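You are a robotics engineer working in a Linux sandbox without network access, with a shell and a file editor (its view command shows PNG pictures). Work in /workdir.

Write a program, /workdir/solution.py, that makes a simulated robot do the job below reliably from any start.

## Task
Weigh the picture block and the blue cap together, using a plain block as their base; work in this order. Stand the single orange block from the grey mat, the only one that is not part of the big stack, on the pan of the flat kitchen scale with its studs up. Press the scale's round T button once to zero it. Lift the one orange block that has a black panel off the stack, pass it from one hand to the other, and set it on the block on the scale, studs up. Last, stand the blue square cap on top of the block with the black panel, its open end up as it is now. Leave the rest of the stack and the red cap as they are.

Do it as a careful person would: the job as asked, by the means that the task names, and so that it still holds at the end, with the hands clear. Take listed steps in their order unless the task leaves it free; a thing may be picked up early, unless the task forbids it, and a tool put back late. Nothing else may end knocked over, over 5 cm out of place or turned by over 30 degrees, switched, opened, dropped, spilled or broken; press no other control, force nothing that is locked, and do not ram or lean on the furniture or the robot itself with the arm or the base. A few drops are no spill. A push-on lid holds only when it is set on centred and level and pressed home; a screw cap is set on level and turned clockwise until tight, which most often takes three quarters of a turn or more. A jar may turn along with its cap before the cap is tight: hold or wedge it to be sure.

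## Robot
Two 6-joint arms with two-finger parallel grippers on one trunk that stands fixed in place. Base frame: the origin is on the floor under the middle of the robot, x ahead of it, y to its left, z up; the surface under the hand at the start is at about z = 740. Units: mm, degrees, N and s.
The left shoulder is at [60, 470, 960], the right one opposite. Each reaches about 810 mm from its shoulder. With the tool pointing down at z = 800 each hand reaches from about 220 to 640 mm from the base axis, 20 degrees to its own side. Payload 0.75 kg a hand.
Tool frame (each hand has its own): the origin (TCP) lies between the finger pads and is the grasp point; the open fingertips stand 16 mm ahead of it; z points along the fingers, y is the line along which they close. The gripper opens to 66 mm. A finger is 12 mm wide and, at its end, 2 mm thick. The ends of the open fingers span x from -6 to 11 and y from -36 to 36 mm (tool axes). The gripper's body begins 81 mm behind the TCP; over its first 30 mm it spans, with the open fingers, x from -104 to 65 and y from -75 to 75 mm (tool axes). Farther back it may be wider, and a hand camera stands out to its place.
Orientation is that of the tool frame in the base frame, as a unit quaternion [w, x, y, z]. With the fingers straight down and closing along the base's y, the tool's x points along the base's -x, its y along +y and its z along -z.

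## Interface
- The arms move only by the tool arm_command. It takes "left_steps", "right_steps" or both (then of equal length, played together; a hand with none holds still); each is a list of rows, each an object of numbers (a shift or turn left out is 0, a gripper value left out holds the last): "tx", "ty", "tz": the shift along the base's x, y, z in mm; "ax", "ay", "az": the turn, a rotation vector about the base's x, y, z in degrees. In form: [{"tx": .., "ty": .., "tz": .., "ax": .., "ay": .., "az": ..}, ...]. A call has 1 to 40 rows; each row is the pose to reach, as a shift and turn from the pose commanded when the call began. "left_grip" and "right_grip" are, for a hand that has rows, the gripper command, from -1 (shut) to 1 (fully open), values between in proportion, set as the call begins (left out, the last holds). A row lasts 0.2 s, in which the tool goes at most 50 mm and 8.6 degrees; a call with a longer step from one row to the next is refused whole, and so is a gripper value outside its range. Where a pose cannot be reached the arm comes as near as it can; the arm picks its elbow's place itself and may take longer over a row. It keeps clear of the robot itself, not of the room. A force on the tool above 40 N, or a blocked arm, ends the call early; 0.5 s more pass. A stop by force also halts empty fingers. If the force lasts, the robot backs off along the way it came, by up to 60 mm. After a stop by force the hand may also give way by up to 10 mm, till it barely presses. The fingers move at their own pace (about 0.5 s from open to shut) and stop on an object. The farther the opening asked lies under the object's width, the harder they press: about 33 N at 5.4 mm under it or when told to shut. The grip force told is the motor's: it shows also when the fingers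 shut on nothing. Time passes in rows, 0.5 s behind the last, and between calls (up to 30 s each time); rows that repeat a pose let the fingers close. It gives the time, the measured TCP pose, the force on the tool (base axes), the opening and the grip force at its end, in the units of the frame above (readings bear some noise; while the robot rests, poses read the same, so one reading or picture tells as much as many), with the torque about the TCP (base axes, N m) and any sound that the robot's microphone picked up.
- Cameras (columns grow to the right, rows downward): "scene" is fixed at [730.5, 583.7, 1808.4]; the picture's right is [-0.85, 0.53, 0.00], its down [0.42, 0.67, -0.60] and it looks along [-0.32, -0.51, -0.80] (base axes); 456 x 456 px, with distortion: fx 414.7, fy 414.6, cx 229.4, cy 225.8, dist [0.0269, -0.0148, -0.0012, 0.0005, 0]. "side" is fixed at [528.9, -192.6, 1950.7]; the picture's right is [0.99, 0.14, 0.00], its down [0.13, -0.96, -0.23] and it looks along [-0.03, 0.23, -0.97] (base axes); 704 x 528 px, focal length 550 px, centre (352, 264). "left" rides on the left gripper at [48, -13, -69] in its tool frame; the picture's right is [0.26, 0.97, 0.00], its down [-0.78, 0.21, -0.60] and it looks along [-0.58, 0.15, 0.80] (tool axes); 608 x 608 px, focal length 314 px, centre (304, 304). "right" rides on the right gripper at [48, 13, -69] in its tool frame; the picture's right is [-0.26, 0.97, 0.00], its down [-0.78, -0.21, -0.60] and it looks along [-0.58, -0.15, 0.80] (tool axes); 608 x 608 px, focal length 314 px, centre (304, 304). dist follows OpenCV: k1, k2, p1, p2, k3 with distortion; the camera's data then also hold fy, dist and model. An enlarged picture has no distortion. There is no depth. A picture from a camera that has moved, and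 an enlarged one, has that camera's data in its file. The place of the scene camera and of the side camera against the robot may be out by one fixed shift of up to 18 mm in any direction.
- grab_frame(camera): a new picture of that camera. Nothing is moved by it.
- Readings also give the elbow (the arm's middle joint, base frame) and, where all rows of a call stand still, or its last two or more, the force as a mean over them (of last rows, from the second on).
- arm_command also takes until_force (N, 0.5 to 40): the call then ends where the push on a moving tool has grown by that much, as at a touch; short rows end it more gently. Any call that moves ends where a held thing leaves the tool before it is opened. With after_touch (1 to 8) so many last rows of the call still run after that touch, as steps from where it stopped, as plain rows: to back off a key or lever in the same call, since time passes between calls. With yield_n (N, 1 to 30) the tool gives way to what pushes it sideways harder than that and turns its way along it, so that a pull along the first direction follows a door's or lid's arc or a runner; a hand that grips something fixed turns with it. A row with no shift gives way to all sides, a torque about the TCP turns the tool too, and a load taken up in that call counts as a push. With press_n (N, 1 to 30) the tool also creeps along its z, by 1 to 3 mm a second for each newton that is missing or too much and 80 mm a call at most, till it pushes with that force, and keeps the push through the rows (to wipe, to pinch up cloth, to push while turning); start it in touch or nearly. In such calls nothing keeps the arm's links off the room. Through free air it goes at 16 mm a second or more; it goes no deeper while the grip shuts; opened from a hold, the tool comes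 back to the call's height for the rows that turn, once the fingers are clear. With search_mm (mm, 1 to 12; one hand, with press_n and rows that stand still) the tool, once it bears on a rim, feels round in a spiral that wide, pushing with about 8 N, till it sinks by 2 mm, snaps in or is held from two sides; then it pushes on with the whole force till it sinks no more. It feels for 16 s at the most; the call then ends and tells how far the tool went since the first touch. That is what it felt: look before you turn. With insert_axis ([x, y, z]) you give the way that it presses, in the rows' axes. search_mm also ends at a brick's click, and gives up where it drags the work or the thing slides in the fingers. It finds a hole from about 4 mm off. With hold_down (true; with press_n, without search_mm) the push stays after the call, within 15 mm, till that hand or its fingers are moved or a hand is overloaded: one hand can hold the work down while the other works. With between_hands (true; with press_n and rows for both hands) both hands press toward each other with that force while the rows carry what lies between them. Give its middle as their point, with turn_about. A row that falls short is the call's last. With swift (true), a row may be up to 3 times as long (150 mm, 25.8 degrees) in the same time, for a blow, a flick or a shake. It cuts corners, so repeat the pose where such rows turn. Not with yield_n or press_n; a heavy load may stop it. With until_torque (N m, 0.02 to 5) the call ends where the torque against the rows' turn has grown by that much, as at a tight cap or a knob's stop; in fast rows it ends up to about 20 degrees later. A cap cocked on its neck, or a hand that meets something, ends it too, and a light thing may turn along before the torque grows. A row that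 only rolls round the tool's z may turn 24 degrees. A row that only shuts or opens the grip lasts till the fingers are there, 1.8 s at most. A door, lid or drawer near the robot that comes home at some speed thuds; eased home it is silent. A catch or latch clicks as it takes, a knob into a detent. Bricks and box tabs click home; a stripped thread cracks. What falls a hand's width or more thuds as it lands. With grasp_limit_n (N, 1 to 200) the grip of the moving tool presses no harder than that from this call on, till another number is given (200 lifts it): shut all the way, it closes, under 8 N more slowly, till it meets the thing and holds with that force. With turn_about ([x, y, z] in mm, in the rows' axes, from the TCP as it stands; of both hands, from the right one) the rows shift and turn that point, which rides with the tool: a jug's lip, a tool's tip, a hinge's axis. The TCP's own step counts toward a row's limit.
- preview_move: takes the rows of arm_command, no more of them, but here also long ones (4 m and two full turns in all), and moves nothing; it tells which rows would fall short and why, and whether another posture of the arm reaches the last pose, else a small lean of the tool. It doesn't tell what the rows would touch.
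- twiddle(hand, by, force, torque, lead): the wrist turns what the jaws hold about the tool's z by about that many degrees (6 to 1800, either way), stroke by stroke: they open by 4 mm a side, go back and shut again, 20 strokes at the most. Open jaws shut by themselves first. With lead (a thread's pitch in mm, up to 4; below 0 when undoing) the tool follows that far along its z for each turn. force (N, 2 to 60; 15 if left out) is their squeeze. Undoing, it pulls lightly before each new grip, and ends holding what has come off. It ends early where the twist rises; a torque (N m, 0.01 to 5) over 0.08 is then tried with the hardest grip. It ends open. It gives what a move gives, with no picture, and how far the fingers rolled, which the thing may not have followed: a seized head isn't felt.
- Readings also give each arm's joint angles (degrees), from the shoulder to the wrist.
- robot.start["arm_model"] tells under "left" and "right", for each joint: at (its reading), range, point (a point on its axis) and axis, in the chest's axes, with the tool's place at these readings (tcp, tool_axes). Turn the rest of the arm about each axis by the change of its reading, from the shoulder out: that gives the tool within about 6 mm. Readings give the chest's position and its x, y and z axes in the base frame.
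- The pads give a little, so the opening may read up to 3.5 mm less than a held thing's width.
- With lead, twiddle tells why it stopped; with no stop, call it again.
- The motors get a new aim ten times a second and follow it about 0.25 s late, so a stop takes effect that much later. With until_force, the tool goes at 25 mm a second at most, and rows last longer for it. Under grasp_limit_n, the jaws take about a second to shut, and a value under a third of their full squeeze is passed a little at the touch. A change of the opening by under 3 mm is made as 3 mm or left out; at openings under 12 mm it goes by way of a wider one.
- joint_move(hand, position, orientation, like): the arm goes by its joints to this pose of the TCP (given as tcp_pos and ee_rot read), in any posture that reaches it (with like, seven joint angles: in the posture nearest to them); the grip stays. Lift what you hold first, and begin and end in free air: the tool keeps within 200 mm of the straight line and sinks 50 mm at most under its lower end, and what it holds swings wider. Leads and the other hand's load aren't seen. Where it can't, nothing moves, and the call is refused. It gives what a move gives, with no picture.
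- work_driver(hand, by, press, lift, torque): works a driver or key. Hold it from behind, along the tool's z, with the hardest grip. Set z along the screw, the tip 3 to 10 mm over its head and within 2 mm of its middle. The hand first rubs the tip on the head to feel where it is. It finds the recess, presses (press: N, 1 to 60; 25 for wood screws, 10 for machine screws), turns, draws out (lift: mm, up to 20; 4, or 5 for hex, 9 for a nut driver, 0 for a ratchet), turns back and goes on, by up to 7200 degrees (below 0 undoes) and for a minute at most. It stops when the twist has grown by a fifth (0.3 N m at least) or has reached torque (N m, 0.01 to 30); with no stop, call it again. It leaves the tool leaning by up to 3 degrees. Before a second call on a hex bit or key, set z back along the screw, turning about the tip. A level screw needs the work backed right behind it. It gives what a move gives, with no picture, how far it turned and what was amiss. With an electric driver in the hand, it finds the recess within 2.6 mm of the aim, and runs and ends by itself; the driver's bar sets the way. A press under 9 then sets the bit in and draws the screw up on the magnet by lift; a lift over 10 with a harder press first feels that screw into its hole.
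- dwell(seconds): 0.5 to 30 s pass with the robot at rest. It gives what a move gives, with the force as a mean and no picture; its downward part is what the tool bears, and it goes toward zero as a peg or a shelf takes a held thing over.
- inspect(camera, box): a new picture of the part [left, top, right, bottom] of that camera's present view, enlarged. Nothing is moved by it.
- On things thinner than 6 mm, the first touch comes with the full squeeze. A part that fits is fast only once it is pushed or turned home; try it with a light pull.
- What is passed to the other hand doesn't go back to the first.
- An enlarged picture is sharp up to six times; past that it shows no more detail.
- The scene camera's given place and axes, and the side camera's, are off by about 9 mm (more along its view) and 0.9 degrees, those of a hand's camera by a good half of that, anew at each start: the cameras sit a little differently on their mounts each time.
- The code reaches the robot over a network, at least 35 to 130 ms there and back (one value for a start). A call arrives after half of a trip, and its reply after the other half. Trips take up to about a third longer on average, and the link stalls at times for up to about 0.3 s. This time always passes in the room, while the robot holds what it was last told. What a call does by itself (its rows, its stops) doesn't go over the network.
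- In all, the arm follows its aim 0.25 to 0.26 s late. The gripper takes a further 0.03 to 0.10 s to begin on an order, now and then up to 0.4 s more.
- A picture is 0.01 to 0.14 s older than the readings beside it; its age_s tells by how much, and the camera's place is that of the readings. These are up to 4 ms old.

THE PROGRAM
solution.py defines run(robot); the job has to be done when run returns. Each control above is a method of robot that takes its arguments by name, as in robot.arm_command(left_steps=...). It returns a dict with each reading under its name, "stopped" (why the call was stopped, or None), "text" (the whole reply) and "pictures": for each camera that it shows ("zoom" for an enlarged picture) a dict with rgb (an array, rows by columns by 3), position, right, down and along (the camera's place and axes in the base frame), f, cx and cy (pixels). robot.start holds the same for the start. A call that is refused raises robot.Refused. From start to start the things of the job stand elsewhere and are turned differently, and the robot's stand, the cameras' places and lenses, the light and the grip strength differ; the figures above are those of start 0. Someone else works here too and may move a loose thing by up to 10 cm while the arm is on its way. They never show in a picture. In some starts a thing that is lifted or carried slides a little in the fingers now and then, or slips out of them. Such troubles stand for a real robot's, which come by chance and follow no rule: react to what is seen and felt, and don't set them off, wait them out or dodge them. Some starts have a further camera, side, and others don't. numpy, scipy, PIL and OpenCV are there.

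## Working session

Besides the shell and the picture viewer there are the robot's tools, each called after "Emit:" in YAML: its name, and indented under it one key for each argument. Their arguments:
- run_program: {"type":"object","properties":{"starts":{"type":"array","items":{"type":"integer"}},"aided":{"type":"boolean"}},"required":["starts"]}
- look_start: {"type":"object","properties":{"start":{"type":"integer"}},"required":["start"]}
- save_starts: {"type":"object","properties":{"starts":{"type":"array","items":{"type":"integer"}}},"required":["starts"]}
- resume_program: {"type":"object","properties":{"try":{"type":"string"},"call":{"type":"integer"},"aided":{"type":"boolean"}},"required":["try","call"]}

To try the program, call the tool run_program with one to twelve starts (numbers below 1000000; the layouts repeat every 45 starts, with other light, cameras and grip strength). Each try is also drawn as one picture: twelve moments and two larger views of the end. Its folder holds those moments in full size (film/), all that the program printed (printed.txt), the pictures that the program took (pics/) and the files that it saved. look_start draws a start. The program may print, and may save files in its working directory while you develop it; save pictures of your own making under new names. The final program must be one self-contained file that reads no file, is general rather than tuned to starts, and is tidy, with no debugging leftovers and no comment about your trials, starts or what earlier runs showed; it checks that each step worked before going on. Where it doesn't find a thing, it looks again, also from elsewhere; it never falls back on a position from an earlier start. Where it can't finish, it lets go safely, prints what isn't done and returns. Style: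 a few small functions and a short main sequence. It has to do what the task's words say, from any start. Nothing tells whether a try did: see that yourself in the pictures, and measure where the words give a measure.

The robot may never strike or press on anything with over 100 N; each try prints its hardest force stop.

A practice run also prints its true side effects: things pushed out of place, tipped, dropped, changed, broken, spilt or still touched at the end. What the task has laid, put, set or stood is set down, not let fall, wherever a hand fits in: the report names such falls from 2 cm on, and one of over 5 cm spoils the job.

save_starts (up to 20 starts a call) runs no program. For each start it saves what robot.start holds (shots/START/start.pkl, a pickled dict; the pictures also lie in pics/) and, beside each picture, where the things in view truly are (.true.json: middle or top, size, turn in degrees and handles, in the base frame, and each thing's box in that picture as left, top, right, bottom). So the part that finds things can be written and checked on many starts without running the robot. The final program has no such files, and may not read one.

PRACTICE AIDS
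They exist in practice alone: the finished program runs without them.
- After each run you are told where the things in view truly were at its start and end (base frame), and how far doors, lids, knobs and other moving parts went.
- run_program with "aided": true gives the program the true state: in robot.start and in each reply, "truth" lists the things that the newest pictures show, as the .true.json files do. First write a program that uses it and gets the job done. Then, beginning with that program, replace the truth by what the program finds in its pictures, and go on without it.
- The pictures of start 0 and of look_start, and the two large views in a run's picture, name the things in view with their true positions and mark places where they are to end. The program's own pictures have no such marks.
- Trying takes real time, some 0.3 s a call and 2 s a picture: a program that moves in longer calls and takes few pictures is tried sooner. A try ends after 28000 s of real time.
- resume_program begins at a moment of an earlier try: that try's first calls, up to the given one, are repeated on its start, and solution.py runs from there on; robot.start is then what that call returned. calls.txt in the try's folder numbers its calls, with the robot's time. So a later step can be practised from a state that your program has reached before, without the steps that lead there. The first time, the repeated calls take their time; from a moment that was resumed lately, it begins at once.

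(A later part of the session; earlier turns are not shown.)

```bash
cd /workdir && cat src/h_steps.py
```

```text
# ---------------------------------------------------------------- handling things

STUD_GRIP = 52.0


def reach(cell, plan, things):
    """Brings the hand to just before a pose on the first of the things, looking twice on the way."""
    if not plan.arm:
        raise Setback(f"no hand can get at the {things[0].name}")
    arm = plan.arm
    cell.tried.append(things[0].T @ plan.grasp)
    cell.travel(arm, plan.start)
    for span, tolerance in ((30, 2), (12, 1)):
        sight(cell, arm, things, span)
        arm.settle(approach(things[0].T @ plan.grasp)[1], tolerance)


def take(cell, plan, thing, *landmarks):
    """Grips a thing as planned."""
    arm = plan.arm
    note("plan", thing, plan.cost, arm and arm.hand, plan.start, arm and plan.goal[:3, 3], bool(plan.sequel))
    reach(cell, plan, [thing, *landmarks])
    arm.settle(thing.T @ plan.grasp, 1.5, mm=10)
    if thing is not cell.cap:
        arm.glide(shift(z=-3 if cell.other(arm).held else -6) @ thing.T @ plan.grasp, mm=6)
    hold = inv(arm.T) @ thing.T
    miss = step_between(thing.T @ plan.grasp, arm.T)
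    arm.open(0.0)
    note("gripped", arm.width, arm.reading("grasp_force"), miss, step_between(thing.T @ plan.grasp, arm.T))
    if abs(arm.width - (7 if thing is cell.cap else STUD_GRIP)) > 4:
        thing.doubt = 0.2
        raise Setback(f"the fingers missed the {thing.name}")
    arm.held, arm.hold, arm.held_width, thing.doubt = thing, hold, arm.width, 0.0


def lift(arm):
    """Lifts the held thing straight up until the readings show it free."""
    arm.held.haunts.append(arm.held.T)
    arm.settle(arm.held.hover @ arm.T, 8, mm=8)


def carry_path(cell, arm, end):
    cost, path = way_across(cell, arm, arm.held, inv(arm.hold), arm.q, arm.held.T, end)
    if path is None:
        raise Setback(f"there is no way to carry the {arm.held.name}")
    note("carry", cost, path[0], path[-1], np.abs(path[:, 4]).min(), "z", (links_at(arm.hand, path)[1] @ arm.error @ arm.hold)[::len(path) // 7 + 1, 2, 3].astype(int) - 740)
    return sweep(*path, degrees=(3, 3, 4, 7, 4, 7))


def carry(cell, arm, end):
    """Carries the held thing to a pose; well short of it, and not high up, a look shows how the thing hangs."""
    path = carry_path(cell, arm, end)
    off = (links_at(arm.hand, path)[1] @ arm.error @ arm.hold)[:, :3, 3] - end[:3, 3]
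    halts = np.flatnonzero((norm(off[:, :2], axis=1) > LENGTH + 35) & (off[:, 2] < 60) & (np.abs(path[:, 4]) > 20))
    arm.follow(path[:halts.max(initial=0) + 1])
    with suppress(Setback):
        watch(cell, arm.held, [], None, arm)
        near_truth(cell.robot, arm.held)
    arm.follow(carry_path(cell, arm, end))


def release(arm):
    """Opens the hand and backs it out the way it came in."""
    arm.open()
    afar, near, _ = approach(arm.T)
    arm.settle(near, 15)
    arm.glide(afar)


def post_witness(cell, arm, point, landmarks):
    """Brings a free hand to where its camera sees a point."""
    plan = plan_witness(cell, arm, point)
    note("witness", plan.cost, plan.start)
    if plan.arm:
        cell.travel(arm, plan.start)
        with suppress(Setback):
            sight(cell, arm, landmarks, 30)
    return plan.arm


def line_up(cell, arm, target, supports, witness, tolerance=1.5):
    """Moves the held thing until it is seen at the target."""
    thing = arm.held
    for _ in range(4):
        watch(cell, thing, supports, witness, arm)
        near_truth(cell.robot, thing)
        distance, angle = gap(thing.T, target)
        if distance < 1.7 * tolerance and angle < tolerance:
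            return
        arm.settle(target @ inv(arm.hold))


def set_down(cell, arm, goal, supports):
    """Carries the held thing to its goal and lets go once it is seen to stand there."""
    thing = arm.held
    thing.haunts.append(goal)
    carry(cell, arm, thing.hover @ goal)
    witness = post_witness(cell, cell.other(arm), goal[:3, 3], supports) if supports else None
    line_up(cell, arm, shift(z=38 if thing is cell.picture else 25) @ goal, supports, witness)
    for depth in range(5, 24, 6):
        arm.glide(shift(z=-depth) @ goal @ inv(arm.hold), mm=6)
        note("down", step_between(goal, thing.T), arm.reading("wrist_force"))
        if thing.T[2, 3] > goal[2, 3] - depth + 3:
            break
    watch(cell, thing, supports, witness, arm)
    near_truth(cell.robot, thing)
    if thing.T[2, 3] - goal[2, 3] > (12 if witness else 20):
        raise Setback(f"the {thing.name} does not sit down")
    arm.glide(shift(z=3) @ arm.T)
    release(arm)
    thing.T = upright((*thing.T[:2, 3], goal[2, 3]), yaw_of(thing.T))
    watch(cell, thing, supports, witness)
    near_truth(cell.robot, thing)
    cell.park(cell.other(arm))
    cell.park(arm)
    watch(cell, thing, supports)
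    near_truth(cell.robot, thing)


def stands_at(cell, thing, goals):
    """Whether a thing was set down at one of its goals; having fallen there does not count."""
    return thing in cell.loose_things() and not thing.doubt and any(max(gap(T, thing.T)) < 10 for T in goals[0])


def move(cell, arms, thing, grasps, goals, supports):
    """Moves a thing to one of its goals, by way of the table if no one hand reaches both places."""
    for _ in range(4):
        if stands_at(cell, thing, goals):
            return
        holder = next((arm for arm in (cell.left, cell.right) if arm.held), None)
        if holder:
            plan = plan_delivery(cell, holder, goals) if holder.held is thing else Plan()
        else:
            plan = plan_relay(cell, arms, thing, grasps, goals)
            take(cell, plan, thing)
            lift(plan.arm)
        if plan.arm:
            set_down(cell, plan.arm, plan.goal, [] if plan.sequel else supports)
        else:
            put_aside(cell, holder)
    raise Setback(f"the {thing.name} does not stand where it should")


def put_aside(cell, arm):
    """Sets what a hand holds on a free spot of the table."""
    spots = free_spots(cell, arm.held)
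    plan = plan_delivery(cell, arm, (spots, norm(spots[:, :3, 3] - arm.held.T[:3, 3], axis=1) / 100))
    if not plan.arm:
        raise Setback(f"there is no room for the {arm.held.name}")
    set_down(cell, arm, plan.goal, [])


def bring_near(cell, arm, thing):
    """The other hand moves a block on the table to where this hand takes it with ease."""
    spots, (grasps, costs) = free_spots(cell, thing), block_grasps()
    ease = (costs + least_strain(arm, spots[:, None] @ grasps)).min(1)
    best = np.argsort(ease)[:60]
    move(cell, [cell.other(arm)], thing, (grasps, costs), (spots[best], 2 * ease[best]), [])


def back_off(cell):
    """Takes both hands clear of things after a setback; what they hold stays in them."""
    for arm in sorted((cell.left, cell.right), key=lambda arm: arm.held is not None):
        if arm.held:
            if clearance(apply(arm.held.T, bulk(arm.held)), 0, cell.things(arm.held)) < 25:
                arm.glide(shift(z=30) @ arm.T, mm=10)
        elif np.abs(arm.q - REST).max() > 10:
            arm.open()
            if cell.room(arm, arm.q, gripper_hull(OPEN), cell.things()) < 35:
                release(arm)
            cell.park(arm)


# ---------------------------------------------------------------- the job

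def base_stands(cell):
    on_pan = gap(cell.scale.T @ shift(*PAN), cell.base.T)[0] < 40
    return on_pan and (cell.zeroed or stands_at(cell, cell.base, base_goals(cell)))


def stand_base(cell):
    supports = [thing for thing in (cell.scale, cell.red_cap) if thing.T is not None]
    move(cell, [cell.left, cell.right], cell.base, block_grasps(), base_goals(cell), supports)


def zero_scale(cell):
    """Presses the T button, a little deeper each time, until it clicks."""
    plan = plan_press(cell)
    note("plan", plan.cost, plan.start)
    if plan.arm:
        plan.arm.open(0.0)
    reach(cell, plan, [cell.scale])
    arm, tool, clicks = plan.arm, cell.scale.T @ plan.grasp, cell.clicks
    arm.settle(shift(z=16) @ tool, mm=10)
    arm.glide(shift(z=6) @ tool, mm=5)
    for _ in range(8):
        cell.zeroed = cell.clicks > clicks
        note("press", step_between(tool, arm.T), arm.reading("wrist_force"), cell.zeroed)
        arm.glide(shift(z=-3) @ arm.T, mm=5)
        if cell.zeroed:
            break
    cell.zeroed = cell.clicks > clicks
    arm.glide(shift(z=20) @ arm.T, *approach(tool)[1::-1])
    sight(cell, arm, [cell.scale])
    cell.park(arm)
    arm.open()
    if not cell.zeroed:
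        raise Setback("the T button did not click")


def picture_goals(cell):
    return columns((cell.base.T @ upright((0, 0, BODY), yaw), 0) for yaw in (0, 180))


def pass_picture(cell):
    """The left hand lifts the picture block and the right hand takes it over."""
    left, thing, goals = cell.left, cell.picture, picture_goals(cell)[0]
    offer = Plan() if cell.right.held else plan_offer(cell, goals)
    if offer.cost > 25 and not left.held and not in_stack(cell, thing):
        bring_near(cell, left, thing)
        offer = plan_offer(cell, goals)
    if not left.held:
        take(cell, offer, thing, *[cell.stack] * in_stack(cell, thing))
        lift(left)
    elif not offer.arm:
        put_aside(cell, left)
        raise Setback("the left hand needs another hold on the picture block")
    carry(cell, left, offer.goal)
    line_up(cell, left, offer.goal, [], None, 4)
    take(cell, plan_taking(cell, thing.T, inv(left.hold), goals), thing)
    cell.passed = True
    release(left)
    cell.park(left)


def picture_stands(cell):
    return stands_at(cell, cell.picture, picture_goals(cell))


def stand_picture(cell):
    if not cell.passed:
        pass_picture(cell)
    move(cell, [cell.right], cell.picture, block_grasps(), picture_goals(cell), [cell.base, cell.scale])


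def cap_goals(cell):
    return columns((cell.picture.T @ upright((0, 0, STUD_TOP), yaw), 0) for yaw in range(0, 360, 15))


def cap_stands(cell):
    return stands_at(cell, cell.cap, cap_goals(cell))


def stand_cap(cell):
    supports = [cell.picture, cell.base, cell.scale]
    move(cell, [cell.left, cell.right], cell.cap, cap_grasps(), cap_goals(cell), supports)


def let_go(cell):
    """Ends safely: what a hand still holds goes to a free spot, or else straight down until it touches."""
    for arm in (cell.left, cell.right):
        with suppress(Setback, cell.robot.Refused):
            if arm.held:
                put_aside(cell, arm)
        with suppress(Setback, cell.robot.Refused):
            if arm.held:
                depths = np.linspace(0, TABLE - arm.held.T[2, 3] - 5, 40)
                arm.command([(0, 0, z, 0, 0, 0) for z in depths], until_force=15)
        arm.held = None
    with suppress(Setback, cell.robot.Refused):
        back_off(cell)


Step = namedtuple("Step", "name is_done work")
JOB = [Step("standing the plain block on the scale", base_stands, stand_base),
       Step("zeroing the scale", lambda cell: cell.zeroed, zero_scale),
       Step("passing the picture block on to the plain block", picture_stands, stand_picture),
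       Step("standing the blue cap on top", cap_stands, stand_cap)]
ROUNDS = 18


def run(robot):
    """Clears the hands, looks, and works on the first step that is not done, until all are."""
    cell, undone = Cell(robot), JOB
    CELL[0] = cell
    for _ in range(ROUNDS):
        try:
            back_off(cell)
            survey(cell)
            undone = list(dropwhile(lambda step: step.is_done(cell), JOB))
            if not undone:
                return
            note("STEP", undone[0].name)
            undone[0].work(cell)
        except (Setback, robot.Refused) as setback:
            note("SETBACK", setback, true_brief(cell.robot))
            print("Setback:", setback)
    let_go(cell)
    print("Not done:", "; ".join(step.name for step in undone))
```

```bash
cd /workdir && cat src/a_geom.py src/b_shapes.py src/c_vision.py
```

```text
"""Weigh the picture block and the blue cap on a plain block that stands on the scale.

Units are mm and degrees; poses are 4 x 4 matrices in the robot's base frame.
A thing's frame has its origin in the middle of its foot, z up and x along its length.
"""
from collections import namedtuple
from contextlib import suppress
from functools import cache, partial
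from itertools import dropwhile, product

import cv2
import numpy as np
from scipy.spatial.distance import cdist
from scipy.spatial.transform import Rotation

# ---------------------------------------------------------------- geometry

inv, norm = np.linalg.inv, np.linalg.norm


def rot(axes, angles):
    return Rotation.from_euler(axes, angles, degrees=True).as_matrix()


def pose(position=(0, 0, 0), rotation=np.eye(3)):
    T = np.eye(4)
    T[:3, :3], T[:3, 3] = rotation, position
    return T


def shift(x=0.0, y=0.0, z=0.0):
    return pose((x, y, z))


def upright(position, yaw):
    return pose(position, rot("z", yaw))


def yaw_of(T):
    return np.degrees(np.arctan2(T[1, 0], T[0, 0]))


def tilt_of(T):
    return np.degrees(np.arccos(np.clip(T[..., 2, 2], -1, 1)))


def apply(T, points):
    return np.asarray(points, float) @ T[:3, :3].T + T[:3, 3]


def unit(v):
    return v / np.maximum(norm(v, axis=-1, keepdims=True), 1e-9)


def step_between(A, B):
    """Shift and rotation vector, in base axes, that take pose A to pose B."""
    turn = Rotation.from_matrix(B[:3, :3] @ A[:3, :3].T).as_rotvec(degrees=True)
    return np.r_[B[:3, 3] - A[:3, 3], turn]


def stepped(A, step):
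    return pose(A[:3, 3] + step[:3], Rotation.from_rotvec(step[3:], degrees=True).as_matrix() @ A[:3, :3])


def gap(A, B):
    """Distance and angle between two poses."""
    step = step_between(A, B)
    return norm(step[:3]), norm(step[3:])


# ---------------------------------------------------------------- shapes of the things

TABLE = 740.0
LENGTH, WIDTH, BODY, STUD_TOP, STUD_X = 203.0, 101.0, 102.0, 127.0, 50.8
CAP_SIDE, CAP_HEIGHT, CAP_WALL = 86.0, 94.0, 9.0
SCALE_HEIGHT = 18.0
PAN, DISPLAY, BUTTON = (18.0, 0.0, 18.0), (-86.0, 0.0, 18.0), (-86.0, -55.0, 21.0)
STACK_FOOT = TABLE + 57.0 + BODY
ORANGE, BLUE, RED, GREEN, DARKER, ANY = range(6)


class Shape:
    """Rounded, tapered boxes and flat marks, with sample points along their edges."""

    def __init__(self, colour):
        self.colour = colour
        self.planes, self.corners = np.zeros((0, 6, 4)), np.zeros((0, 8, 3))
        self.edges = np.zeros((0, 16))

    def add_edge(self, a, b, face, other, radius, colour, mark, spacing):
        count = max(2, int(norm(b - a) / spacing))
        points = a + np.outer((np.arange(count) + 0.5) / count, b - a)
        owner = -1 if mark else len(self.planes)
        rest = np.r_[unit(b - a), face, other, radius, colour, mark, owner]
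        self.edges = np.vstack([self.edges, np.c_[points, np.tile(rest, (count, 1))]])

    def add_box(self, foot, base, top, height, radius, spacing=5.0):
        """A box from a rectangle `base` around `foot` up to a rectangle `top`."""
        ring = np.array([(1, 1), (-1, 1), (-1, -1), (1, -1)])
        v = np.vstack([np.c_[ring * (np.array(size) / 2 - radius), [z] * 4]
                       for size, z in ((base, radius), (top, height - radius))]) + foot
        faces = [(3, 2, 1, 0), (4, 5, 6, 7)] + [(i, (i + 1) % 4, (i + 1) % 4 + 4, i + 4) for i in range(4)]
        normals = [unit(np.cross(v[f[1]] - v[f[0]], v[f[2]] - v[f[1]])) for f in faces]
        for i, j in product(range(6), repeat=2):
            shared = sorted(set(faces[i]) & set(faces[j]))
            if i < j and len(shared) == 2 and spacing:
                self.add_edge(*v[shared], normals[i], normals[j], radius, self.colour, False, spacing)
        planes = [np.r_[n, n @ v[f[0]] + 0.8 * radius] for n, f in zip(normals, faces)]
        self.planes = np.concatenate([self.planes, [planes]])
        self.corners = np.concatenate([self.corners, [v + radius * np.sign(v - v.mean(0))]])
        return self

    def add_mark(self, points, facing, colour, spacing=4.0):
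        """A line on a face; seen from outside, `colour` lies on its left."""
        points = np.array(points, float)
            self.add_edge(a, b, facing, unit(np.cross(b - a, facing)), 0.0, colour, True, spacing)
        return self


def add_block(shape, x=0.0, y=0.0, z=0.0, spacing=5.0):
    shape.add_box((x, y, z), (LENGTH, WIDTH), (LENGTH, WIDTH), BODY, 3.0, spacing)
    for side in (-1, 1):
        shape.add_box((x + side * STUD_X, y, z + BODY - 5), (57.5, 57.5), (48.5, 48.5), STUD_TOP - BODY + 5, 5.0,
                      spacing * 0.7)
    return shape


def picture_block_shape():
    """The black panel covers most of the -y face and a strip of the top."""
    near, far, strip, face = -92.5, 79.5, -30.5, -WIDTH / 2
    shape = add_block(Shape(ORANGE))
    x, y, z = shape.edges[:, :3].T
    shape.edges = shape.edges[~((x > near - 3) & (x < far + 3) & (y < face + 5) & (z < BODY))]
    shape.add_mark([(near, face + 3, BODY), (near, strip, BODY), (far, strip, BODY), (far, face + 3, BODY)],
                   (0, 0, 1), ORANGE, 3.0)
    return shape.add_mark([(far, face, BODY - 3), (far, face, 4), (near, face, 4), (near, face, BODY - 3)],
                          (0, -1, 0), ORANGE)


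def stack_shape():
    """The blocks around the picture block, in its frame."""
    shape = Shape(ORANGE)
    for row, column, level in product(range(4), range(2), range(2)):
        if not (level == 0 and (column == 1 and row < 2 or row == 0)):
            add_block(shape, column * (LENGTH + 2), row * (WIDTH + 2), -level * BODY, 10.0)
    return shape.add_box((102, 660, -160), (410, 600), (410, 600), 390, 0, 0)


def stand_shape():
    """The robot's own stand: its plate, the arms' feet and the mast."""
    shape = Shape(ANY).add_box((-70, 0, TABLE), (470, 1240), (470, 1240), 62, 0, 0)
    for foot, side, height in (((60, 470), 130, 230), ((60, -470), 130, 230), ((-237, 0), 90, 1200)):
        shape.add_box((*foot, TABLE), (side, side), (side, side), height, 0, 0)
    return shape


def cap_shape(colour):
    return Shape(colour).add_box((0, 0, 0), (CAP_SIDE,) * 2, (CAP_SIDE,) * 2, CAP_HEIGHT, 2.5, 4.0)


def scale_shape():
    shape = Shape(ANY).add_box((0, 0, 0), (200, 150), (200, 150), SCALE_HEIGHT - 3, 1.0, 0)
    rim = [(sx * 88 + 20 * np.cos(a), sy * 64 + 20 * np.sin(a), SCALE_HEIGHT - 1)
           for k, (sx, sy) in enumerate([(1, 1), (-1, 1), (-1, -1), (1, -1)])
           for a in np.radians(90 * k + np.array([0, 30, 60, 90]))]
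    window = [np.add(DISPLAY, (x, y, 0)) for x, y in [(12, 30), (-12, 30), (-12, -30), (12, -30), (12, 30)]]
    disc = [np.add(BUTTON, (9 * np.cos(a), 9 * np.sin(a), -1.5)) for a in np.linspace(0, 2 * np.pi, 17)]
    shape.add_mark(rim + rim[:1], (0, 0, 1), ANY, 8.0)
    return shape.add_mark(window, (0, 0, 1), GREEN, 3.0).add_mark(disc, (0, 0, 1), DARKER)


def finger_lines(width):
    """The outline of the two fingers as their camera sees it, in the tool frame."""
    line = np.array([(18.6, 22.0, -30), (9.26, 1.6, 16), (8.9, 0.05, 16), (-0.4, 0, 16), (-16.8, 4.4, -30)])
    line[:, 1] += width / 2
    return line, line[::-1] * (1, -1, 1)


def finger_shape(width, mount):
    """The fingers' outline in the frame of a camera on this mount."""
    shape = Shape(ANY)
    for line in finger_lines(width):
        line = apply(inv(mount), line)
        for a, b in zip(line, line[1:]):
            if norm(b - a) > 3:
                shape.add_mark([a, b], -unit(a + b), ANY, 2.0 if norm(b - a) > 20 else 1.0)
    return shape


class Thing:
    """A shape at a pose, if that is known. The arms keep `margin` farther from it.

    Carried, it hovers `hover` above its places. Its haunts are where it stood or was being taken.
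    After a slip or a miss it is in doubt: it is then sought everywhere and has to be seen more clearly."""

    def __init__(self, name, shape, T=None, margin=0.0, hover=0.0):
        self.name, self.shape, self.T, self.margin, self.hover = name, shape, T, margin, shift(z=hover)
        self.haunts, self.doubt = [], 0.0

    @property
    def middle(self):
        return apply(self.T, self.shape.corners[0].mean(0))



# ---------------------------------------------------------------- pictures and model fitting

RESTING = np.array([40, 40, 1.0, 0.1, 0.1, 15])
LOOSE = np.array([25, 25, 25, 12, 12, 12.0])
FIXED_CAMERA = np.array([7, 7, 9, 0.6, 0.6, 0.6])
HAND_CAMERA = np.array([8, 8, 8, 3, 3, 3.0])


def ramp(x, low, high):
    return np.clip((x - low) / (high - low), 0, 1)


def membership(rgb, colour):
    """How surely pixels have one of the things' colours, from 0 to 1."""
    r, g, b = np.moveaxis(rgb, -1, 0)
    if colour == GREEN:
        return ramp(g - (r + b) / 2, -5, 20)
    if colour == BLUE:
        return ramp((b - 0.75 * g - 0.25 * r) / (b + 25), 0.13, 0.29)
    hue, saturation = (g - b) / np.maximum(r - b, 1), (r - b) / (r + 20)
    if colour == RED:
        return ramp(saturation, 0.25, 0.45) * ramp(-hue, -0.25, -0.15)
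    glare = ramp(r, 175, 230)
    return ramp(saturation + 0.33 * glare, 0.5, 0.66) * ramp(hue, 0.15, 0.27) * ramp(r, 45, 75)


class View:
    """An undistorted picture with its camera's pose."""

    def __init__(self, picture, camera):
        rgb = np.ascontiguousarray(picture["rgb"])
        self.camera, self.f = camera, picture["f"]
        self.centre = np.array([picture["cx"], picture["cy"]]) - 0.5
        if picture.get("dist") is not None:
            K = np.array([[self.f, 0, self.centre[0]], [0, self.f, self.centre[1]], [0, 0, 1]])
            given = K * [[1, 1, 1], [1, picture.get("fy", self.f) / self.f, 1], [1, 1, 1]]
            maps = cv2.initUndistortRectifyMap(given, np.array(picture["dist"], float), None, K, rgb.shape[1::-1],
                                               cv2.CV_32FC1)
            rgb = cv2.remap(rgb, *maps, cv2.INTER_CUBIC, borderMode=cv2.BORDER_REPLICATE)
        self.rgb = cv2.GaussianBlur(rgb.astype(np.float32), (0, 0), 0.8)
        self.size = np.array(rgb.shape[1::-1])
        axes = np.array([picture["right"], picture["down"], picture["along"]], float).T
        self.T = pose(picture["position"], Rotation.from_matrix(axes).as_matrix())
        self.free = np.ones(rgb.shape[:2], np.float32)

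    def project(self, points):
        local = apply(inv(self.T), points)
        return self.f * local[..., :2] / np.maximum(local[..., 2:], 1.0) + self.centre, local[..., 2]

    def on_level(self, pixel, z):
        ray = self.T[:3, :3] @ np.r_[(np.asarray(pixel) - self.centre) / self.f, 1]
        return self.T[:3, 3] + ray * (z - self.T[2, 3]) / min(ray[2], -1e-3)

    def sees(self, pixels, margin=2):
        inside = np.all((pixels > margin) & (pixels < self.size - 1 - margin), axis=-1)
        return inside & (sample(self.free, pixels) > 0.5)

    def hide(self, centres, radii):
        """Leaves out the part of the picture that a convex body, spanned by balls, covers."""
        pixels, depth = self.project(centres)
        circle = rot("z", np.arange(0, 360, 30)[:, None])[:, :2, 0]
        rims = (pixels[:, None] + (radii * self.f / depth)[:, None, None] * circle)[depth > 10]
        if len(rims):
            cv2.fillConvexPoly(self.free, cv2.convexHull(np.rint(rims.reshape(-1, 2)).astype(np.int32)), 0)


def sample(image, pixels):
    grid = np.clip(pixels, -1e4, 1e4).astype(np.float32).reshape(-1, pixels.shape[-2] if pixels.ndim > 1 else 1, 2)
    values = cv2.remap(image, grid, None, cv2.INTER_LINEAR, borderMode=cv2.BORDER_REPLICATE)
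    return values.reshape(pixels.shape[:-1] + image.shape[2:])


def ray_entries(thing, eye, points):
    """For each ray and each box of the thing: where the ray enters it (1 is at the point), else infinity."""
    back, planes = inv(thing.T), thing.shape.planes
    start = apply(back, eye)
    speed = np.einsum("nk,bpk->nbp", apply(back, points) - start, planes[..., :3])
    at = (planes[..., 3] - planes[..., :3] @ start) / np.where(np.abs(speed) < 1e-9, 1e-9, speed)
    enter, leave = np.where(speed < 0, at, -np.inf).max(-1), np.where(speed >= 0, at, np.inf).min(-1)
    return np.where((enter < leave) & (leave > 0), enter, np.inf)


def outline(thing, view, scene, cropped=True):
    """Visible outline points of a thing (in its frame), their outward normals in the picture and their colours."""
    e, eye = thing.shape.edges, apply(inv(thing.T), view.T[:3, 3])
    sight, mark = unit(eye - e[:, :3]), e[:, 14] > 0
    first, second = np.sum(e[:, 6:9] * sight, 1), np.sum(e[:, 9:12] * sight, 1)
    keep = np.where(mark, first > 0.15, first * second < 0)
    e, sight, mark = e[keep], sight[keep], mark[keep]
    out = unit(np.cross(e[:, 3:6], sight))
    out *= np.sign(np.sum(out * (e[:, 9:12] + e[:, 6:9] * ~mark[:, None]), 1))[:, None]
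    local = e[:, :3] + out * e[:, 12:13]
    points, beside = apply(thing.T, local), apply(thing.T, local + 2.0 * out * ~mark[:, None])
    if not len(e):
        return local, np.zeros((0, 2)), e[:, 13]
    pixels, depth = view.project(points)
    keep = (depth > 20) & (view.sees(pixels) | (not cropped))
    for other in scene:
        entry = ray_entries(other, view.T[:3, 3], beside)
        if other is thing:
            entry[e[:, 15:16] == np.arange(entry.shape[1])] = np.inf
        blends = ~mark & (other.shape.colour == thing.shape.colour)
        keep &= entry.min(1, initial=np.inf) >= np.where(blends, np.inf, 1 - 3 / depth.clip(20))
    along = view.project(apply(thing.T, local + e[:, 3:6]))[0] - pixels
    normal = unit(along[:, ::-1] * (1, -1))
    normal *= np.sign(np.sum(normal * (view.project(apply(thing.T, local + out))[0] - pixels), 1))[:, None]
    return local[keep], normal[keep], e[keep, 13]


def edge_profiles(view, pixels, normals, colours, reach):
    """How much each place within `reach` pixels along the normals looks like the expected edge."""
    across = np.arange(-reach - 3, reach + 4)
    grid = pixels[:, None] + across[:, None] * normals[:, None]
    sideways = 1.5 * normals[:, None, ::-1] * (1, -1)
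    rgb = sum(sample(view.rgb, grid + k * sideways) for k in (-1, 0, 1)) / 3
    change = rgb[:, 4:-2] - rgb[:, 2:-4]
    strength = norm(change, axis=-1)
    for colour in np.unique(colours):
        rows = colours == colour
        if colour == DARKER:
            strength[rows] *= change[rows].sum(-1) > 0
        elif colour != ANY:
            member = membership(rgb[rows], colour)
            strength[rows] *= ramp(member[:, :-6] - member[:, 6:], 0.15, 0.5)
    usable = view.sees(grid, 0)
    return strength * usable[:, :-6] * usable[:, 6:]


def common_offset(profiles, normals, reach):
    """The shift of the whole outline that most of the edge points agree with."""
    votes = cv2.dilate(np.minimum(profiles, 25).astype(np.float32), np.ones((1, reach // 6 * 2 + 1)))
    votes = cv2.blur(votes, (reach // 6 * 2 + 1, 1))
    steps = np.linspace(-reach, reach, 31)
    shifts = np.array([s for s in product(steps, steps) if norm(s) <= reach])
    index = np.rint(shifts @ normals.T + reach).astype(int).clip(0, 2 * reach)
    total = votes[np.arange(len(normals)), index].sum(1)
    return shifts[np.argmax(total * (1 - 0.15 * norm(shifts, axis=1) / reach))]


def match_edges(thing, view, scene, reach_mm, vote):
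    """Outline points, their normals, where their edges were found and whether they were."""
    local, normals, colours = outline(thing, view, scene)
    if len(local) < 6:
        return None
    pixels, depth = view.project(apply(thing.T, local))
    reach = int(np.clip(reach_mm * view.f / np.median(depth), 3, 110))
    profiles = edge_profiles(view, pixels, normals, colours, reach)
    expected = normals @ common_offset(profiles, normals, reach) if vote else np.zeros(len(local))
    distance = (np.arange(-reach, reach + 1) - expected[:, None]) / (reach * (0.3 if vote else 0.7) + 1)
    peaks = np.zeros_like(profiles)
    middle = profiles[:, 1:-1]
    peaks[:, 1:-1] = middle * ((middle >= profiles[:, :-2]) & (middle >= profiles[:, 2:]) & (middle > 7))
    merit = np.sqrt(peaks) * np.exp(-0.5 * distance ** 2)
    best, rows = merit.argmax(1).clip(1, 2 * reach - 1), np.arange(len(local))
    a, b, c = (profiles[rows, best + k] for k in (-1, 0, 1))
    offset = best - reach + 0.5 * (a - c) / np.minimum(a - 2 * b + c, -1e-6)
    found = merit[rows, best] > 0.5
    return local, normals, pixels + np.where(found, offset, 0)[:, None] * normals, found


def edge_errors(thing, view, match):
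    """Distances in mm from the outline to its edges, and how they change as the thing or the view moves."""
    local, normals, edges, _ = match
    points = apply(thing.T, local)
    pixels, depth = view.project(points)
    error = np.sum((pixels - edges) * normals, 1) * depth / view.f
    push = np.c_[normals, -np.sum(normals * (pixels - view.centre), 1) / view.f] @ view.T[:3, :3].T
    by_thing, by_view = (np.c_[push, np.radians(np.cross(points - T[:3, 3], push))] for T in (thing.T, view.T))
    return error, np.hypot(0.5, depth / view.f), by_thing, -by_view


def fit(things, views, slack, scene=(), reach=25.0, anchors=()):
    """Adjusts the poses in `slack` (thing or view: spread) until the outlines lie on the pictures' edges.

    Returns for each thing the share of its outline that was met, and the number of points that did."""
    scene = list(things) + [t for t in scene if t not in things]
    column = {item: slice(6 * i, 6 * i + 6) for i, item in enumerate(slack)}
    before = {item: item.T for item in slack} | dict(anchors)
    weight = np.concatenate([np.asarray(s, float) ** -2 for s in slack.values()]) if slack else None
    for stage, span in enumerate([reach, max(reach / 2, 4), max(reach / 4, 3), 3.5, 2.5]):
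        matches = [(t, v, match_edges(t, v, scene, span, stage == 0 and reach > 6)) for t in things for v in views]
        matches = [m for m in matches if m[2] is not None]
        for tolerance in np.geomspace(span, max(span / 5, 0.7), 5) if slack else ():
            H = np.diag(weight)
            g = weight * np.concatenate([step_between(before[item], item.T) for item in slack])
            for thing, view, match in matches:
                error, noise, *rates = edge_errors(thing, view, match)
                J = np.zeros((len(error), len(g)))
                for item, rate in zip((thing, view), rates):
                    if item in slack:
                        J[:, column[item]] = rate
                spread = np.maximum(tolerance, noise)
                w = 0.3 * match[3] / (1 + (error / spread) ** 2) ** 2 / np.maximum(noise, tolerance / 3) ** 2
                H, g = H + J.T @ (J * w[:, None]), g + J.T @ (w * error)
            step = -np.linalg.solve(H, g)
            for item in slack:
                item.T = stepped(item.T, step[column[item]])
    met = {thing: [] for thing in things}
    for thing, view, match in matches:
        error, noise = edge_errors(thing, view, match)[:2]
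        met[thing].extend(match[3] & (np.abs(error) < 0.8 + noise))
    return [(np.mean(m) if m else 0.0, int(np.sum(m))) for m in met.values()]


def edge_maps(view, colour, spread):
    """For 16 directions: how clearly an edge of this colour faces that way within `spread` pixels."""
    field = view.rgb.mean(2) / 12 if colour in (ANY, DARKER) else membership(view.rgb, colour) * 3
    gx, gy = (cv2.Sobel(field, cv2.CV_32F, *order, scale=-1 / 4) * view.free for order in ((1, 0), (0, 1)))
    size, kernel, maps = np.hypot(gx, gy) + 1e-6, np.ones((2 * spread + 1,) * 2), []
    for angle in np.arange(16) * np.pi / 8:
        agreement = (gx * np.float32(np.cos(angle)) + gy * np.float32(np.sin(angle))) / size
        agreement = np.abs(agreement) if colour == ANY else agreement
        maps.append(cv2.dilate(ramp(agreement, 0.85, 0.96) * ramp(size, 0.3, 1.0), kernel))
    return np.pad(maps, ((0, 0), (1, 1), (1, 1)))


def search(group, view, region, level, yaws, tile=90.0, step=6.0):
    """The score and upright pose of the best match, between two corners, for things that share one frame."""
    shape, low, high = group[0].shape, *np.array(region, float)
    centres = [np.r_[xy, level] for xy in product(*map(np.arange, low + tile / 2, high + tile / 2, (tile, tile)))]
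    heights = np.arange(-36, 37, 12) if view.camera in ("left", "right") else [0]
    offsets = np.array(list(product(*[np.arange(-tile / 2, tile / 2, step)] * 2, heights)))
    spread = int(np.clip(0.6 * step * view.f / norm(view.T[:3, 3] - np.mean(centres, 0)), 1, 8))
    maps = {colour: edge_maps(view, colour, spread) for colour in np.unique(shape.edges[:, 13])}
    coloured = view.free if shape.colour == ANY else view.free * membership(view.rgb, shape.colour)
    coloured, best = cv2.blur(coloured, (16 * spread,) * 2), (0.0, None)
    for centre in centres:
        middles, depth = view.project(centre + offsets + shape.corners[-1].mean(0))
        likely = offsets[(depth > 50) & view.sees(middles) & (sample(coloured, middles) > 0.1)]
        for yaw in yaws if len(likely) else ():
            trials = [Thing(thing.name, thing.shape, upright(centre, yaw)) for thing in group]
            outlines = [outline(trial, view, trials, cropped=trial is not trials[0]) for trial in trials]
            local, normals, colours = map(np.concatenate, zip(*outlines))
            pixels = view.project(apply(trials[0].T, local) + likely[:, None])[0]
            u, v = np.moveaxis((pixels + 1.5).clip(0, view.size + 1).astype(int), -1, 0)
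            facing = np.rint(np.arctan2(normals[:, 1], normals[:, 0]) * 8 / np.pi).astype(int) % 16
            scores = sum(maps[c][facing[colours == c], v[:, colours == c], u[:, colours == c]].sum(1) for c in maps)
            if scores.max() > best[0] * max(len(local), 20):
                best = scores.max() / max(len(local), 20), upright(centre + likely[scores.argmax()], yaw)
    return best
```

```bash
cd /workdir && cat src/d_kin.py src/e_arm.py
```

```text
# ---------------------------------------------------------------- kinematics and clearance

SHOULDER = {"left": np.array([60, 470, 960.0]), "right": np.array([60, -470, 960.0])}
UPPER_ARM, FOREARM, HAND, CRANK = 305.9, 300.0, 199.7, 11.25
LOWEST, HIGHEST = np.array([(-175, -104, 18, -175, -105, -175), (175, 70, 178, 175, 126, 175)])
FINGERTIP = np.array([4.5, 0, 16])
OPEN = 66.0


def links_at(hand, q):
    """Elbow positions and tool poses for rows of joint angles."""
    q = np.atleast_2d(q)
    upper, lower = (rot("ZY", np.c_[q[:, 0], q[:, 1] + pitch]) for pitch in (CRANK, q[:, 2]))
    elbow, T = SHOULDER[hand] + UPPER_ARM * upper[..., 2], np.tile(np.eye(4), (len(q), 1, 1))
    T[:, :3, :3] = lower @ rot("ZYZ", q[:, 3:])
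    T[:, :3, 3] = elbow + FOREARM * lower[..., 2] + HAND * T[:, :3, 2]
    return elbow, T


def joints_at(hand, poses):
    """Both sets of joint angles for each tool pose; out of reach, the arm is stretched straight."""
    T = np.reshape(poses, (-1, 4, 4))
    wrist = T[:, :3, 3] - HAND * T[:, :3, 2] - SHOULDER[hand]
    span, azimuth = norm(wrist, axis=1), np.arctan2(wrist[:, 1], wrist[:, 0])
    pitch = np.arccos(wrist[:, 2] / span)
    rise, fall = (np.arccos(np.clip((a * a + span ** 2 - b * b) / (2 * a * span), -1, 1))
                  for a, b in ((UPPER_ARM, FOREARM), (FOREARM, UPPER_ARM)))
    M = rot("ZY", np.degrees(np.c_[azimuth, pitch + fall])).transpose(0, 2, 1) @ T[:, :3, :3]
    q = np.degrees(np.c_[azimuth, pitch - rise, rise + fall, np.arctan2(M[:, 1, 2], M[:, 0, 2]),
                         np.arccos(M[:, 2, 2].clip(-1, 1)), np.arctan2(M[:, 2, 1], -M[:, 2, 0])])
    q += (0, -CRANK, CRANK, 0, 0, 0)
    return np.stack([q, (q * (1, 1, 1, 1, -1, 1) + (180, 180, 180, 0, 180, 0)) % 360 - 180], 1)


def leeway(q):
    """Degrees left to the nearest joint limit."""
    return np.minimum(q - LOWEST, HIGHEST - q).min(-1)


def straight(*poses, mm=20.0, degrees=4.0):
    """Poses at short intervals along straight lines through the given ones."""
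    line = [poses[0]]
    for A, B in zip(poses, poses[1:]):
        step = step_between(A, B)
        count = int(max(norm(step[:3]) / mm, norm(step[3:]) / degrees)) + 1
        line += [stepped(A, step * k / count) for k in range(1, count + 1)]
    return line


def trace(hand, poses, q):
    """Joint angles along the poses, going on from q without a flip of the wrist."""
    path = []
    for pair in joints_at(hand, poses):
        pair = q + (pair - q + 180) % 360 - 180
        q = pair[np.abs(pair - q).sum(1).argmin()]
        path.append(q)


def sweep(*postures, degrees=3.0):
    """Joint angles at short intervals through the given postures."""
    legs = [np.linspace(a, b, int((np.abs(b - a) / degrees).max()) + 2)[1:] for a, b in zip(postures, postures[1:])]
    return np.vstack([postures[0]] + legs)


@cache
def gripper_hull(width):
    """Balls (x, y, z, radius) that outline the gripper in the tool frame."""
    sections = [(16, -0.4, 9.3, 0, 2), (-5, -8, 13.5, 2, 10), (-30, -17, 19, 4, 22), (-50, -26, 31, 6, 24)]
    fingers = [(x, side * (width / 2 + y), z, 0.5) for z, *edges in sections
               for x, y, side in product(edges[:2], edges[2:], (-1, 1))]
    rail = product((-14, 14), np.linspace(-63, 63, 5), [-96], [16])
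    cameras = [(55, -13, -77, 12), (55, 13, -77, 12), (-55, 0, -118, 18), (-88, 0, -114, 27)]
    return np.array([*fingers, *rail, *cameras, *product([0], [0], (-140, -170, -200), [42])])


def arm_balls(hand, q, hull):
    """The balls of a hull and of the forearm in the base frame, for rows of joint angles."""
    elbow, T = links_at(hand, q)
    wrist = T[:, :3, 3] - HAND * T[:, :3, 2]
    forearm = np.linspace(elbow, wrist, 6, endpoint=False, axis=1)
    centres = np.concatenate([hull[:, :3] @ T[:, :3, :3].transpose(0, 2, 1) + T[:, None, :3, 3], forearm], 1)
    return centres.reshape(-1, 3), np.tile(np.r_[hull[:, 3], [40] * 6], len(T))


def bulk(thing):
    """Points spread through a thing's main box, in its frame."""
    corners = thing.shape.corners[0]
    return np.array(list(product(*(np.linspace(a, b, int((b - a) / 35) + 2)
                                   for a, b in zip(corners.min(0), corners.max(0))))))


def clearance(centres, radii, things, enough=40.0):
    """The least distance from balls to the table and the things, up to `enough`; mere points need no margin."""
    radii = np.broadcast_to(radii, len(centres))
    least = min(enough, (centres[:, 2] - radii).min() - TABLE)
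    for thing in things:
        local, sizes = apply(inv(thing.T), centres), radii + thing.margin * (radii > 0)
        for planes, corners in zip(thing.shape.planes, thing.shape.corners):
            beyond = np.maximum(corners.min(0) - local, local - corners.max(0))
            near = beyond.max(1) < sizes + least
            if near.any():
                depth = (local[near] @ planes[:, :3].T - planes[:, 3]).max(1)
                outside = norm(beyond[near].clip(0), axis=1)
                least = min(least, (np.where(outside > 0, np.maximum(depth, outside), depth) - sizes[near]).min())
    return least


# ---------------------------------------------------------------- an arm

FRICTION = np.array([0.17, 1.0, 0.38, 0.25, 0.33, 0.25])
ROW_KEYS = ("tx", "ty", "tz", "ax", "ay", "az")


class Setback(Exception):
    """Something did not go as planned."""


class Arm:
    """One arm. Its true tool pose is the pose that is read, times an error that its camera measures."""

    def __init__(self, cell, hand):
        self.cell, self.hand = cell, hand
        self.signs = np.array([-1, 1, 1, -1, 1, -1]) if hand == "left" else np.ones(6)
        self.error, self.lead = np.eye(4), np.zeros(6)
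        self.held, self.hold, self.held_width = None, None, 0.0
        self.mount, self.mount_share = None, -1.0
        self.find_mount(cell.robot.start["pictures"][hand])

    def reading(self, name):
        return self.cell.readings[f"{self.hand}_{name}"]

    @property
    def read_pose(self):
        w, x, y, z = self.reading("ee_rot")
        return pose(self.reading("tcp_pos"), Rotation.from_quat([x, y, z, w]).as_matrix())

    @property
    def T(self):
        return self.read_pose @ self.error

    @property
    def width(self):
        return self.reading("gripper_width")

    @property
    def q(self):
        q = np.delete(self.reading("joint angles"), 2) * self.signs
        exact = trace(self.hand, [self.read_pose], q)[0]
        return exact if np.abs(exact - q).max() < 5 else q

    def check(self, reply):
        """Takes in the reply to a move; it is a setback if the load was lost or the move was stopped."""
        self.cell.readings, stopped = reply, reply["stopped"]
        self.cell.clicks += "click" in reply["text"]
        if self.held:
            self.held.T = self.T @ self.hold
            if self.width < 0.6 * self.held_width or "left the tool" in (stopped or ""):
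                lost, self.held = self.held, None
                note("lost", lost, lost.T[:3, 3], self.width, self.held_width, stopped)
                lost.T, lost.doubt = lost.haunts[-1], 0.1
                raise Setback(f"the {lost.name} slipped out of the {self.hand} hand")
        if stopped:
            self.lead = np.zeros(6)
            raise Setback(f"the {self.hand} arm was stopped: {stopped}")

    def command(self, steps, **options):
        rows = [dict(zip(ROW_KEYS, map(float, step))) for step in steps]
        self.check(self.cell.robot.arm_command(**{f"{self.hand}_steps": rows}, **options))

    def swing(self, q, splits=2):
        """Goes to a posture by the joints, in shorter moves if the robot finds no way at once."""
        T = links_at(self.hand, q)[1][0]
        turn, like = np.roll(Rotation.from_matrix(T[:3, :3]).as_quat(), 1), np.insert(q * self.signs, 2, 0)
        try:
            self.check(self.cell.robot.joint_move(hand=self.hand, position=T[:3, 3].tolist(),
                                                  orientation=turn.tolist(), like=like.tolist()))
        except self.cell.robot.Refused:
            note("REFUSED", self.hand, splits, self.q, q)
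            if not splits:
                raise
            for part in (0.35 * self.q + 0.65 * q, q):
                self.swing(part, splits - 1)
        self.lead = np.clip(q - self.q, -FRICTION, FRICTION)

    def play(self, path):
        """Plays joint angles as rows, each joint led by as much as its friction holds it back."""
        aims = [path[0] + self.lead]
        for before, q in zip(path, path[1:]):
            self.lead = np.clip(self.lead + 6 * (q - before), -FRICTION, FRICTION)
            aims.append(q + self.lead)
        poses = straight(*links_at(self.hand, aims)[1], mm=45, degrees=8)
        for first in range(0, len(poses) - 1, 40):
            self.command([step_between(poses[first], T) for T in poses[first + 1:first + 41]])
        distance, angle = gap(self.read_pose, links_at(self.hand, path[-1])[1][0])
        if distance > 35 or angle > 12:
            raise Setback(f"the {self.hand} arm fell short by {distance:.0f} mm and {angle:.0f} degrees")

    def follow(self, path):
        """Follows joint angles; rows can't take the wrist through its flat posture, so there the joints swing."""
        flat = np.flatnonzero(np.abs(path[:, 4]) < 12)
        if len(flat) and path[0, 4] * path[-1, 4] < 0:
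            self.play(path[:flat[0] + 1])
            self.swing(path[flat[-1]])
            path = np.vstack([self.q, path[flat[-1]:]])
        self.play(path)

    def postures(self, T):
        """Both sets of joint angles for a true tool pose."""
        return joints_at(self.hand, T @ inv(self.error))[0]

    def line(self, q, *poses, mm=30.0):
        """Joint angles that take the tool from a posture straight through true poses."""
        read = [links_at(self.hand, q)[1][0]] + [T @ inv(self.error) for T in poses]
        return trace(self.hand, straight(*read, mm=mm, degrees=mm / 5), q)

    def balls(self, path, hull):
        return arm_balls(self.hand, path, np.c_[apply(self.error, hull[:, :3]), hull[:, 3]])

    def glide(self, *poses, mm=20.0):
        self.play(self.line(self.q, *poses, mm=mm))

    def settle(self, T, tolerance=1.0, mm=20.0):
        """Goes straight to a true pose and corrects until the readings agree with it; blocked, it eases off."""
        stalls = 0
        for _ in range(5):
            before, (distance, angle) = self.T, gap(self.T, T)
            if distance < tolerance and angle < tolerance:
                return
            self.glide(T, mm=mm)
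            stalls += distance > 5 and gap(before, self.T)[0] < distance / 4
            if stalls == 2:
                note("BLOCKED", self.hand, distance, step_between(self.T, T), self.reading("wrist_force"))
                self.glide(stepped(self.T, -3 * step_between(self.T, T)), mm=mm)
                return

    def open(self, width=OPEN):
        self.held = None
        self.command([np.zeros(6)], **{f"{self.hand}_grip": 2 * width / OPEN - 1})

    def view(self):
        """A picture from the hand's camera, placed by where it sees the fingers."""
        picture = self.cell.robot.grab_frame(camera=self.hand)["pictures"][self.hand]
        if self.width > OPEN - 2 and self.mount_share < 0.9:
            self.find_mount(picture)
        view = View(picture, self.hand)
        view.T = self.T @ self.mount
        fingers = gripper_hull(self.width)[:32, :3]
        for side in (-1, 1):
            view.hide(apply(self.T, fingers[side * fingers[:, 1] >= self.width / 2]), 1.0)
        self.cell.other(self).hide_from(view)
        return view

    def place_by(self, view):
        """Takes the tool's true pose from its camera's fitted view."""
        self.error = inv(self.read_pose) @ view.T @ inv(self.mount)

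    def hide_from(self, view):
        """Leaves this arm's fingers, gripper, forearm and upper arm out of a view."""
        centres, radii = self.balls(self.q, gripper_hull(self.width))
        for part in (slice(42), slice(32, -6), slice(-7, None)):
            view.hide(centres[part], radii[part] + 5)
        view.hide(np.array([centres[-6], SHOULDER[self.hand]]), 45.0)

    def find_mount(self, picture):
        """Finds the camera's true place on the hand from the outline of the open fingers."""
        view = View(picture, self.hand)
        given, view.T = inv(self.read_pose) @ view.T, np.eye(4)
        shape = finger_shape(OPEN, given)
        for start in np.vstack([np.zeros(3)] + [size * np.eye(3) for size in (5, -5, 10, -10)]):
            fingers = Thing("fingers", shape, shift(*start))
            share = fit([fingers], [view], {fingers: [4, 4, 4, 0.35, 0.35, 0.35]}, reach=8)[0][0]
            if share > self.mount_share:
                self.mount, self.mount_share = given @ inv(fingers.T), share
```

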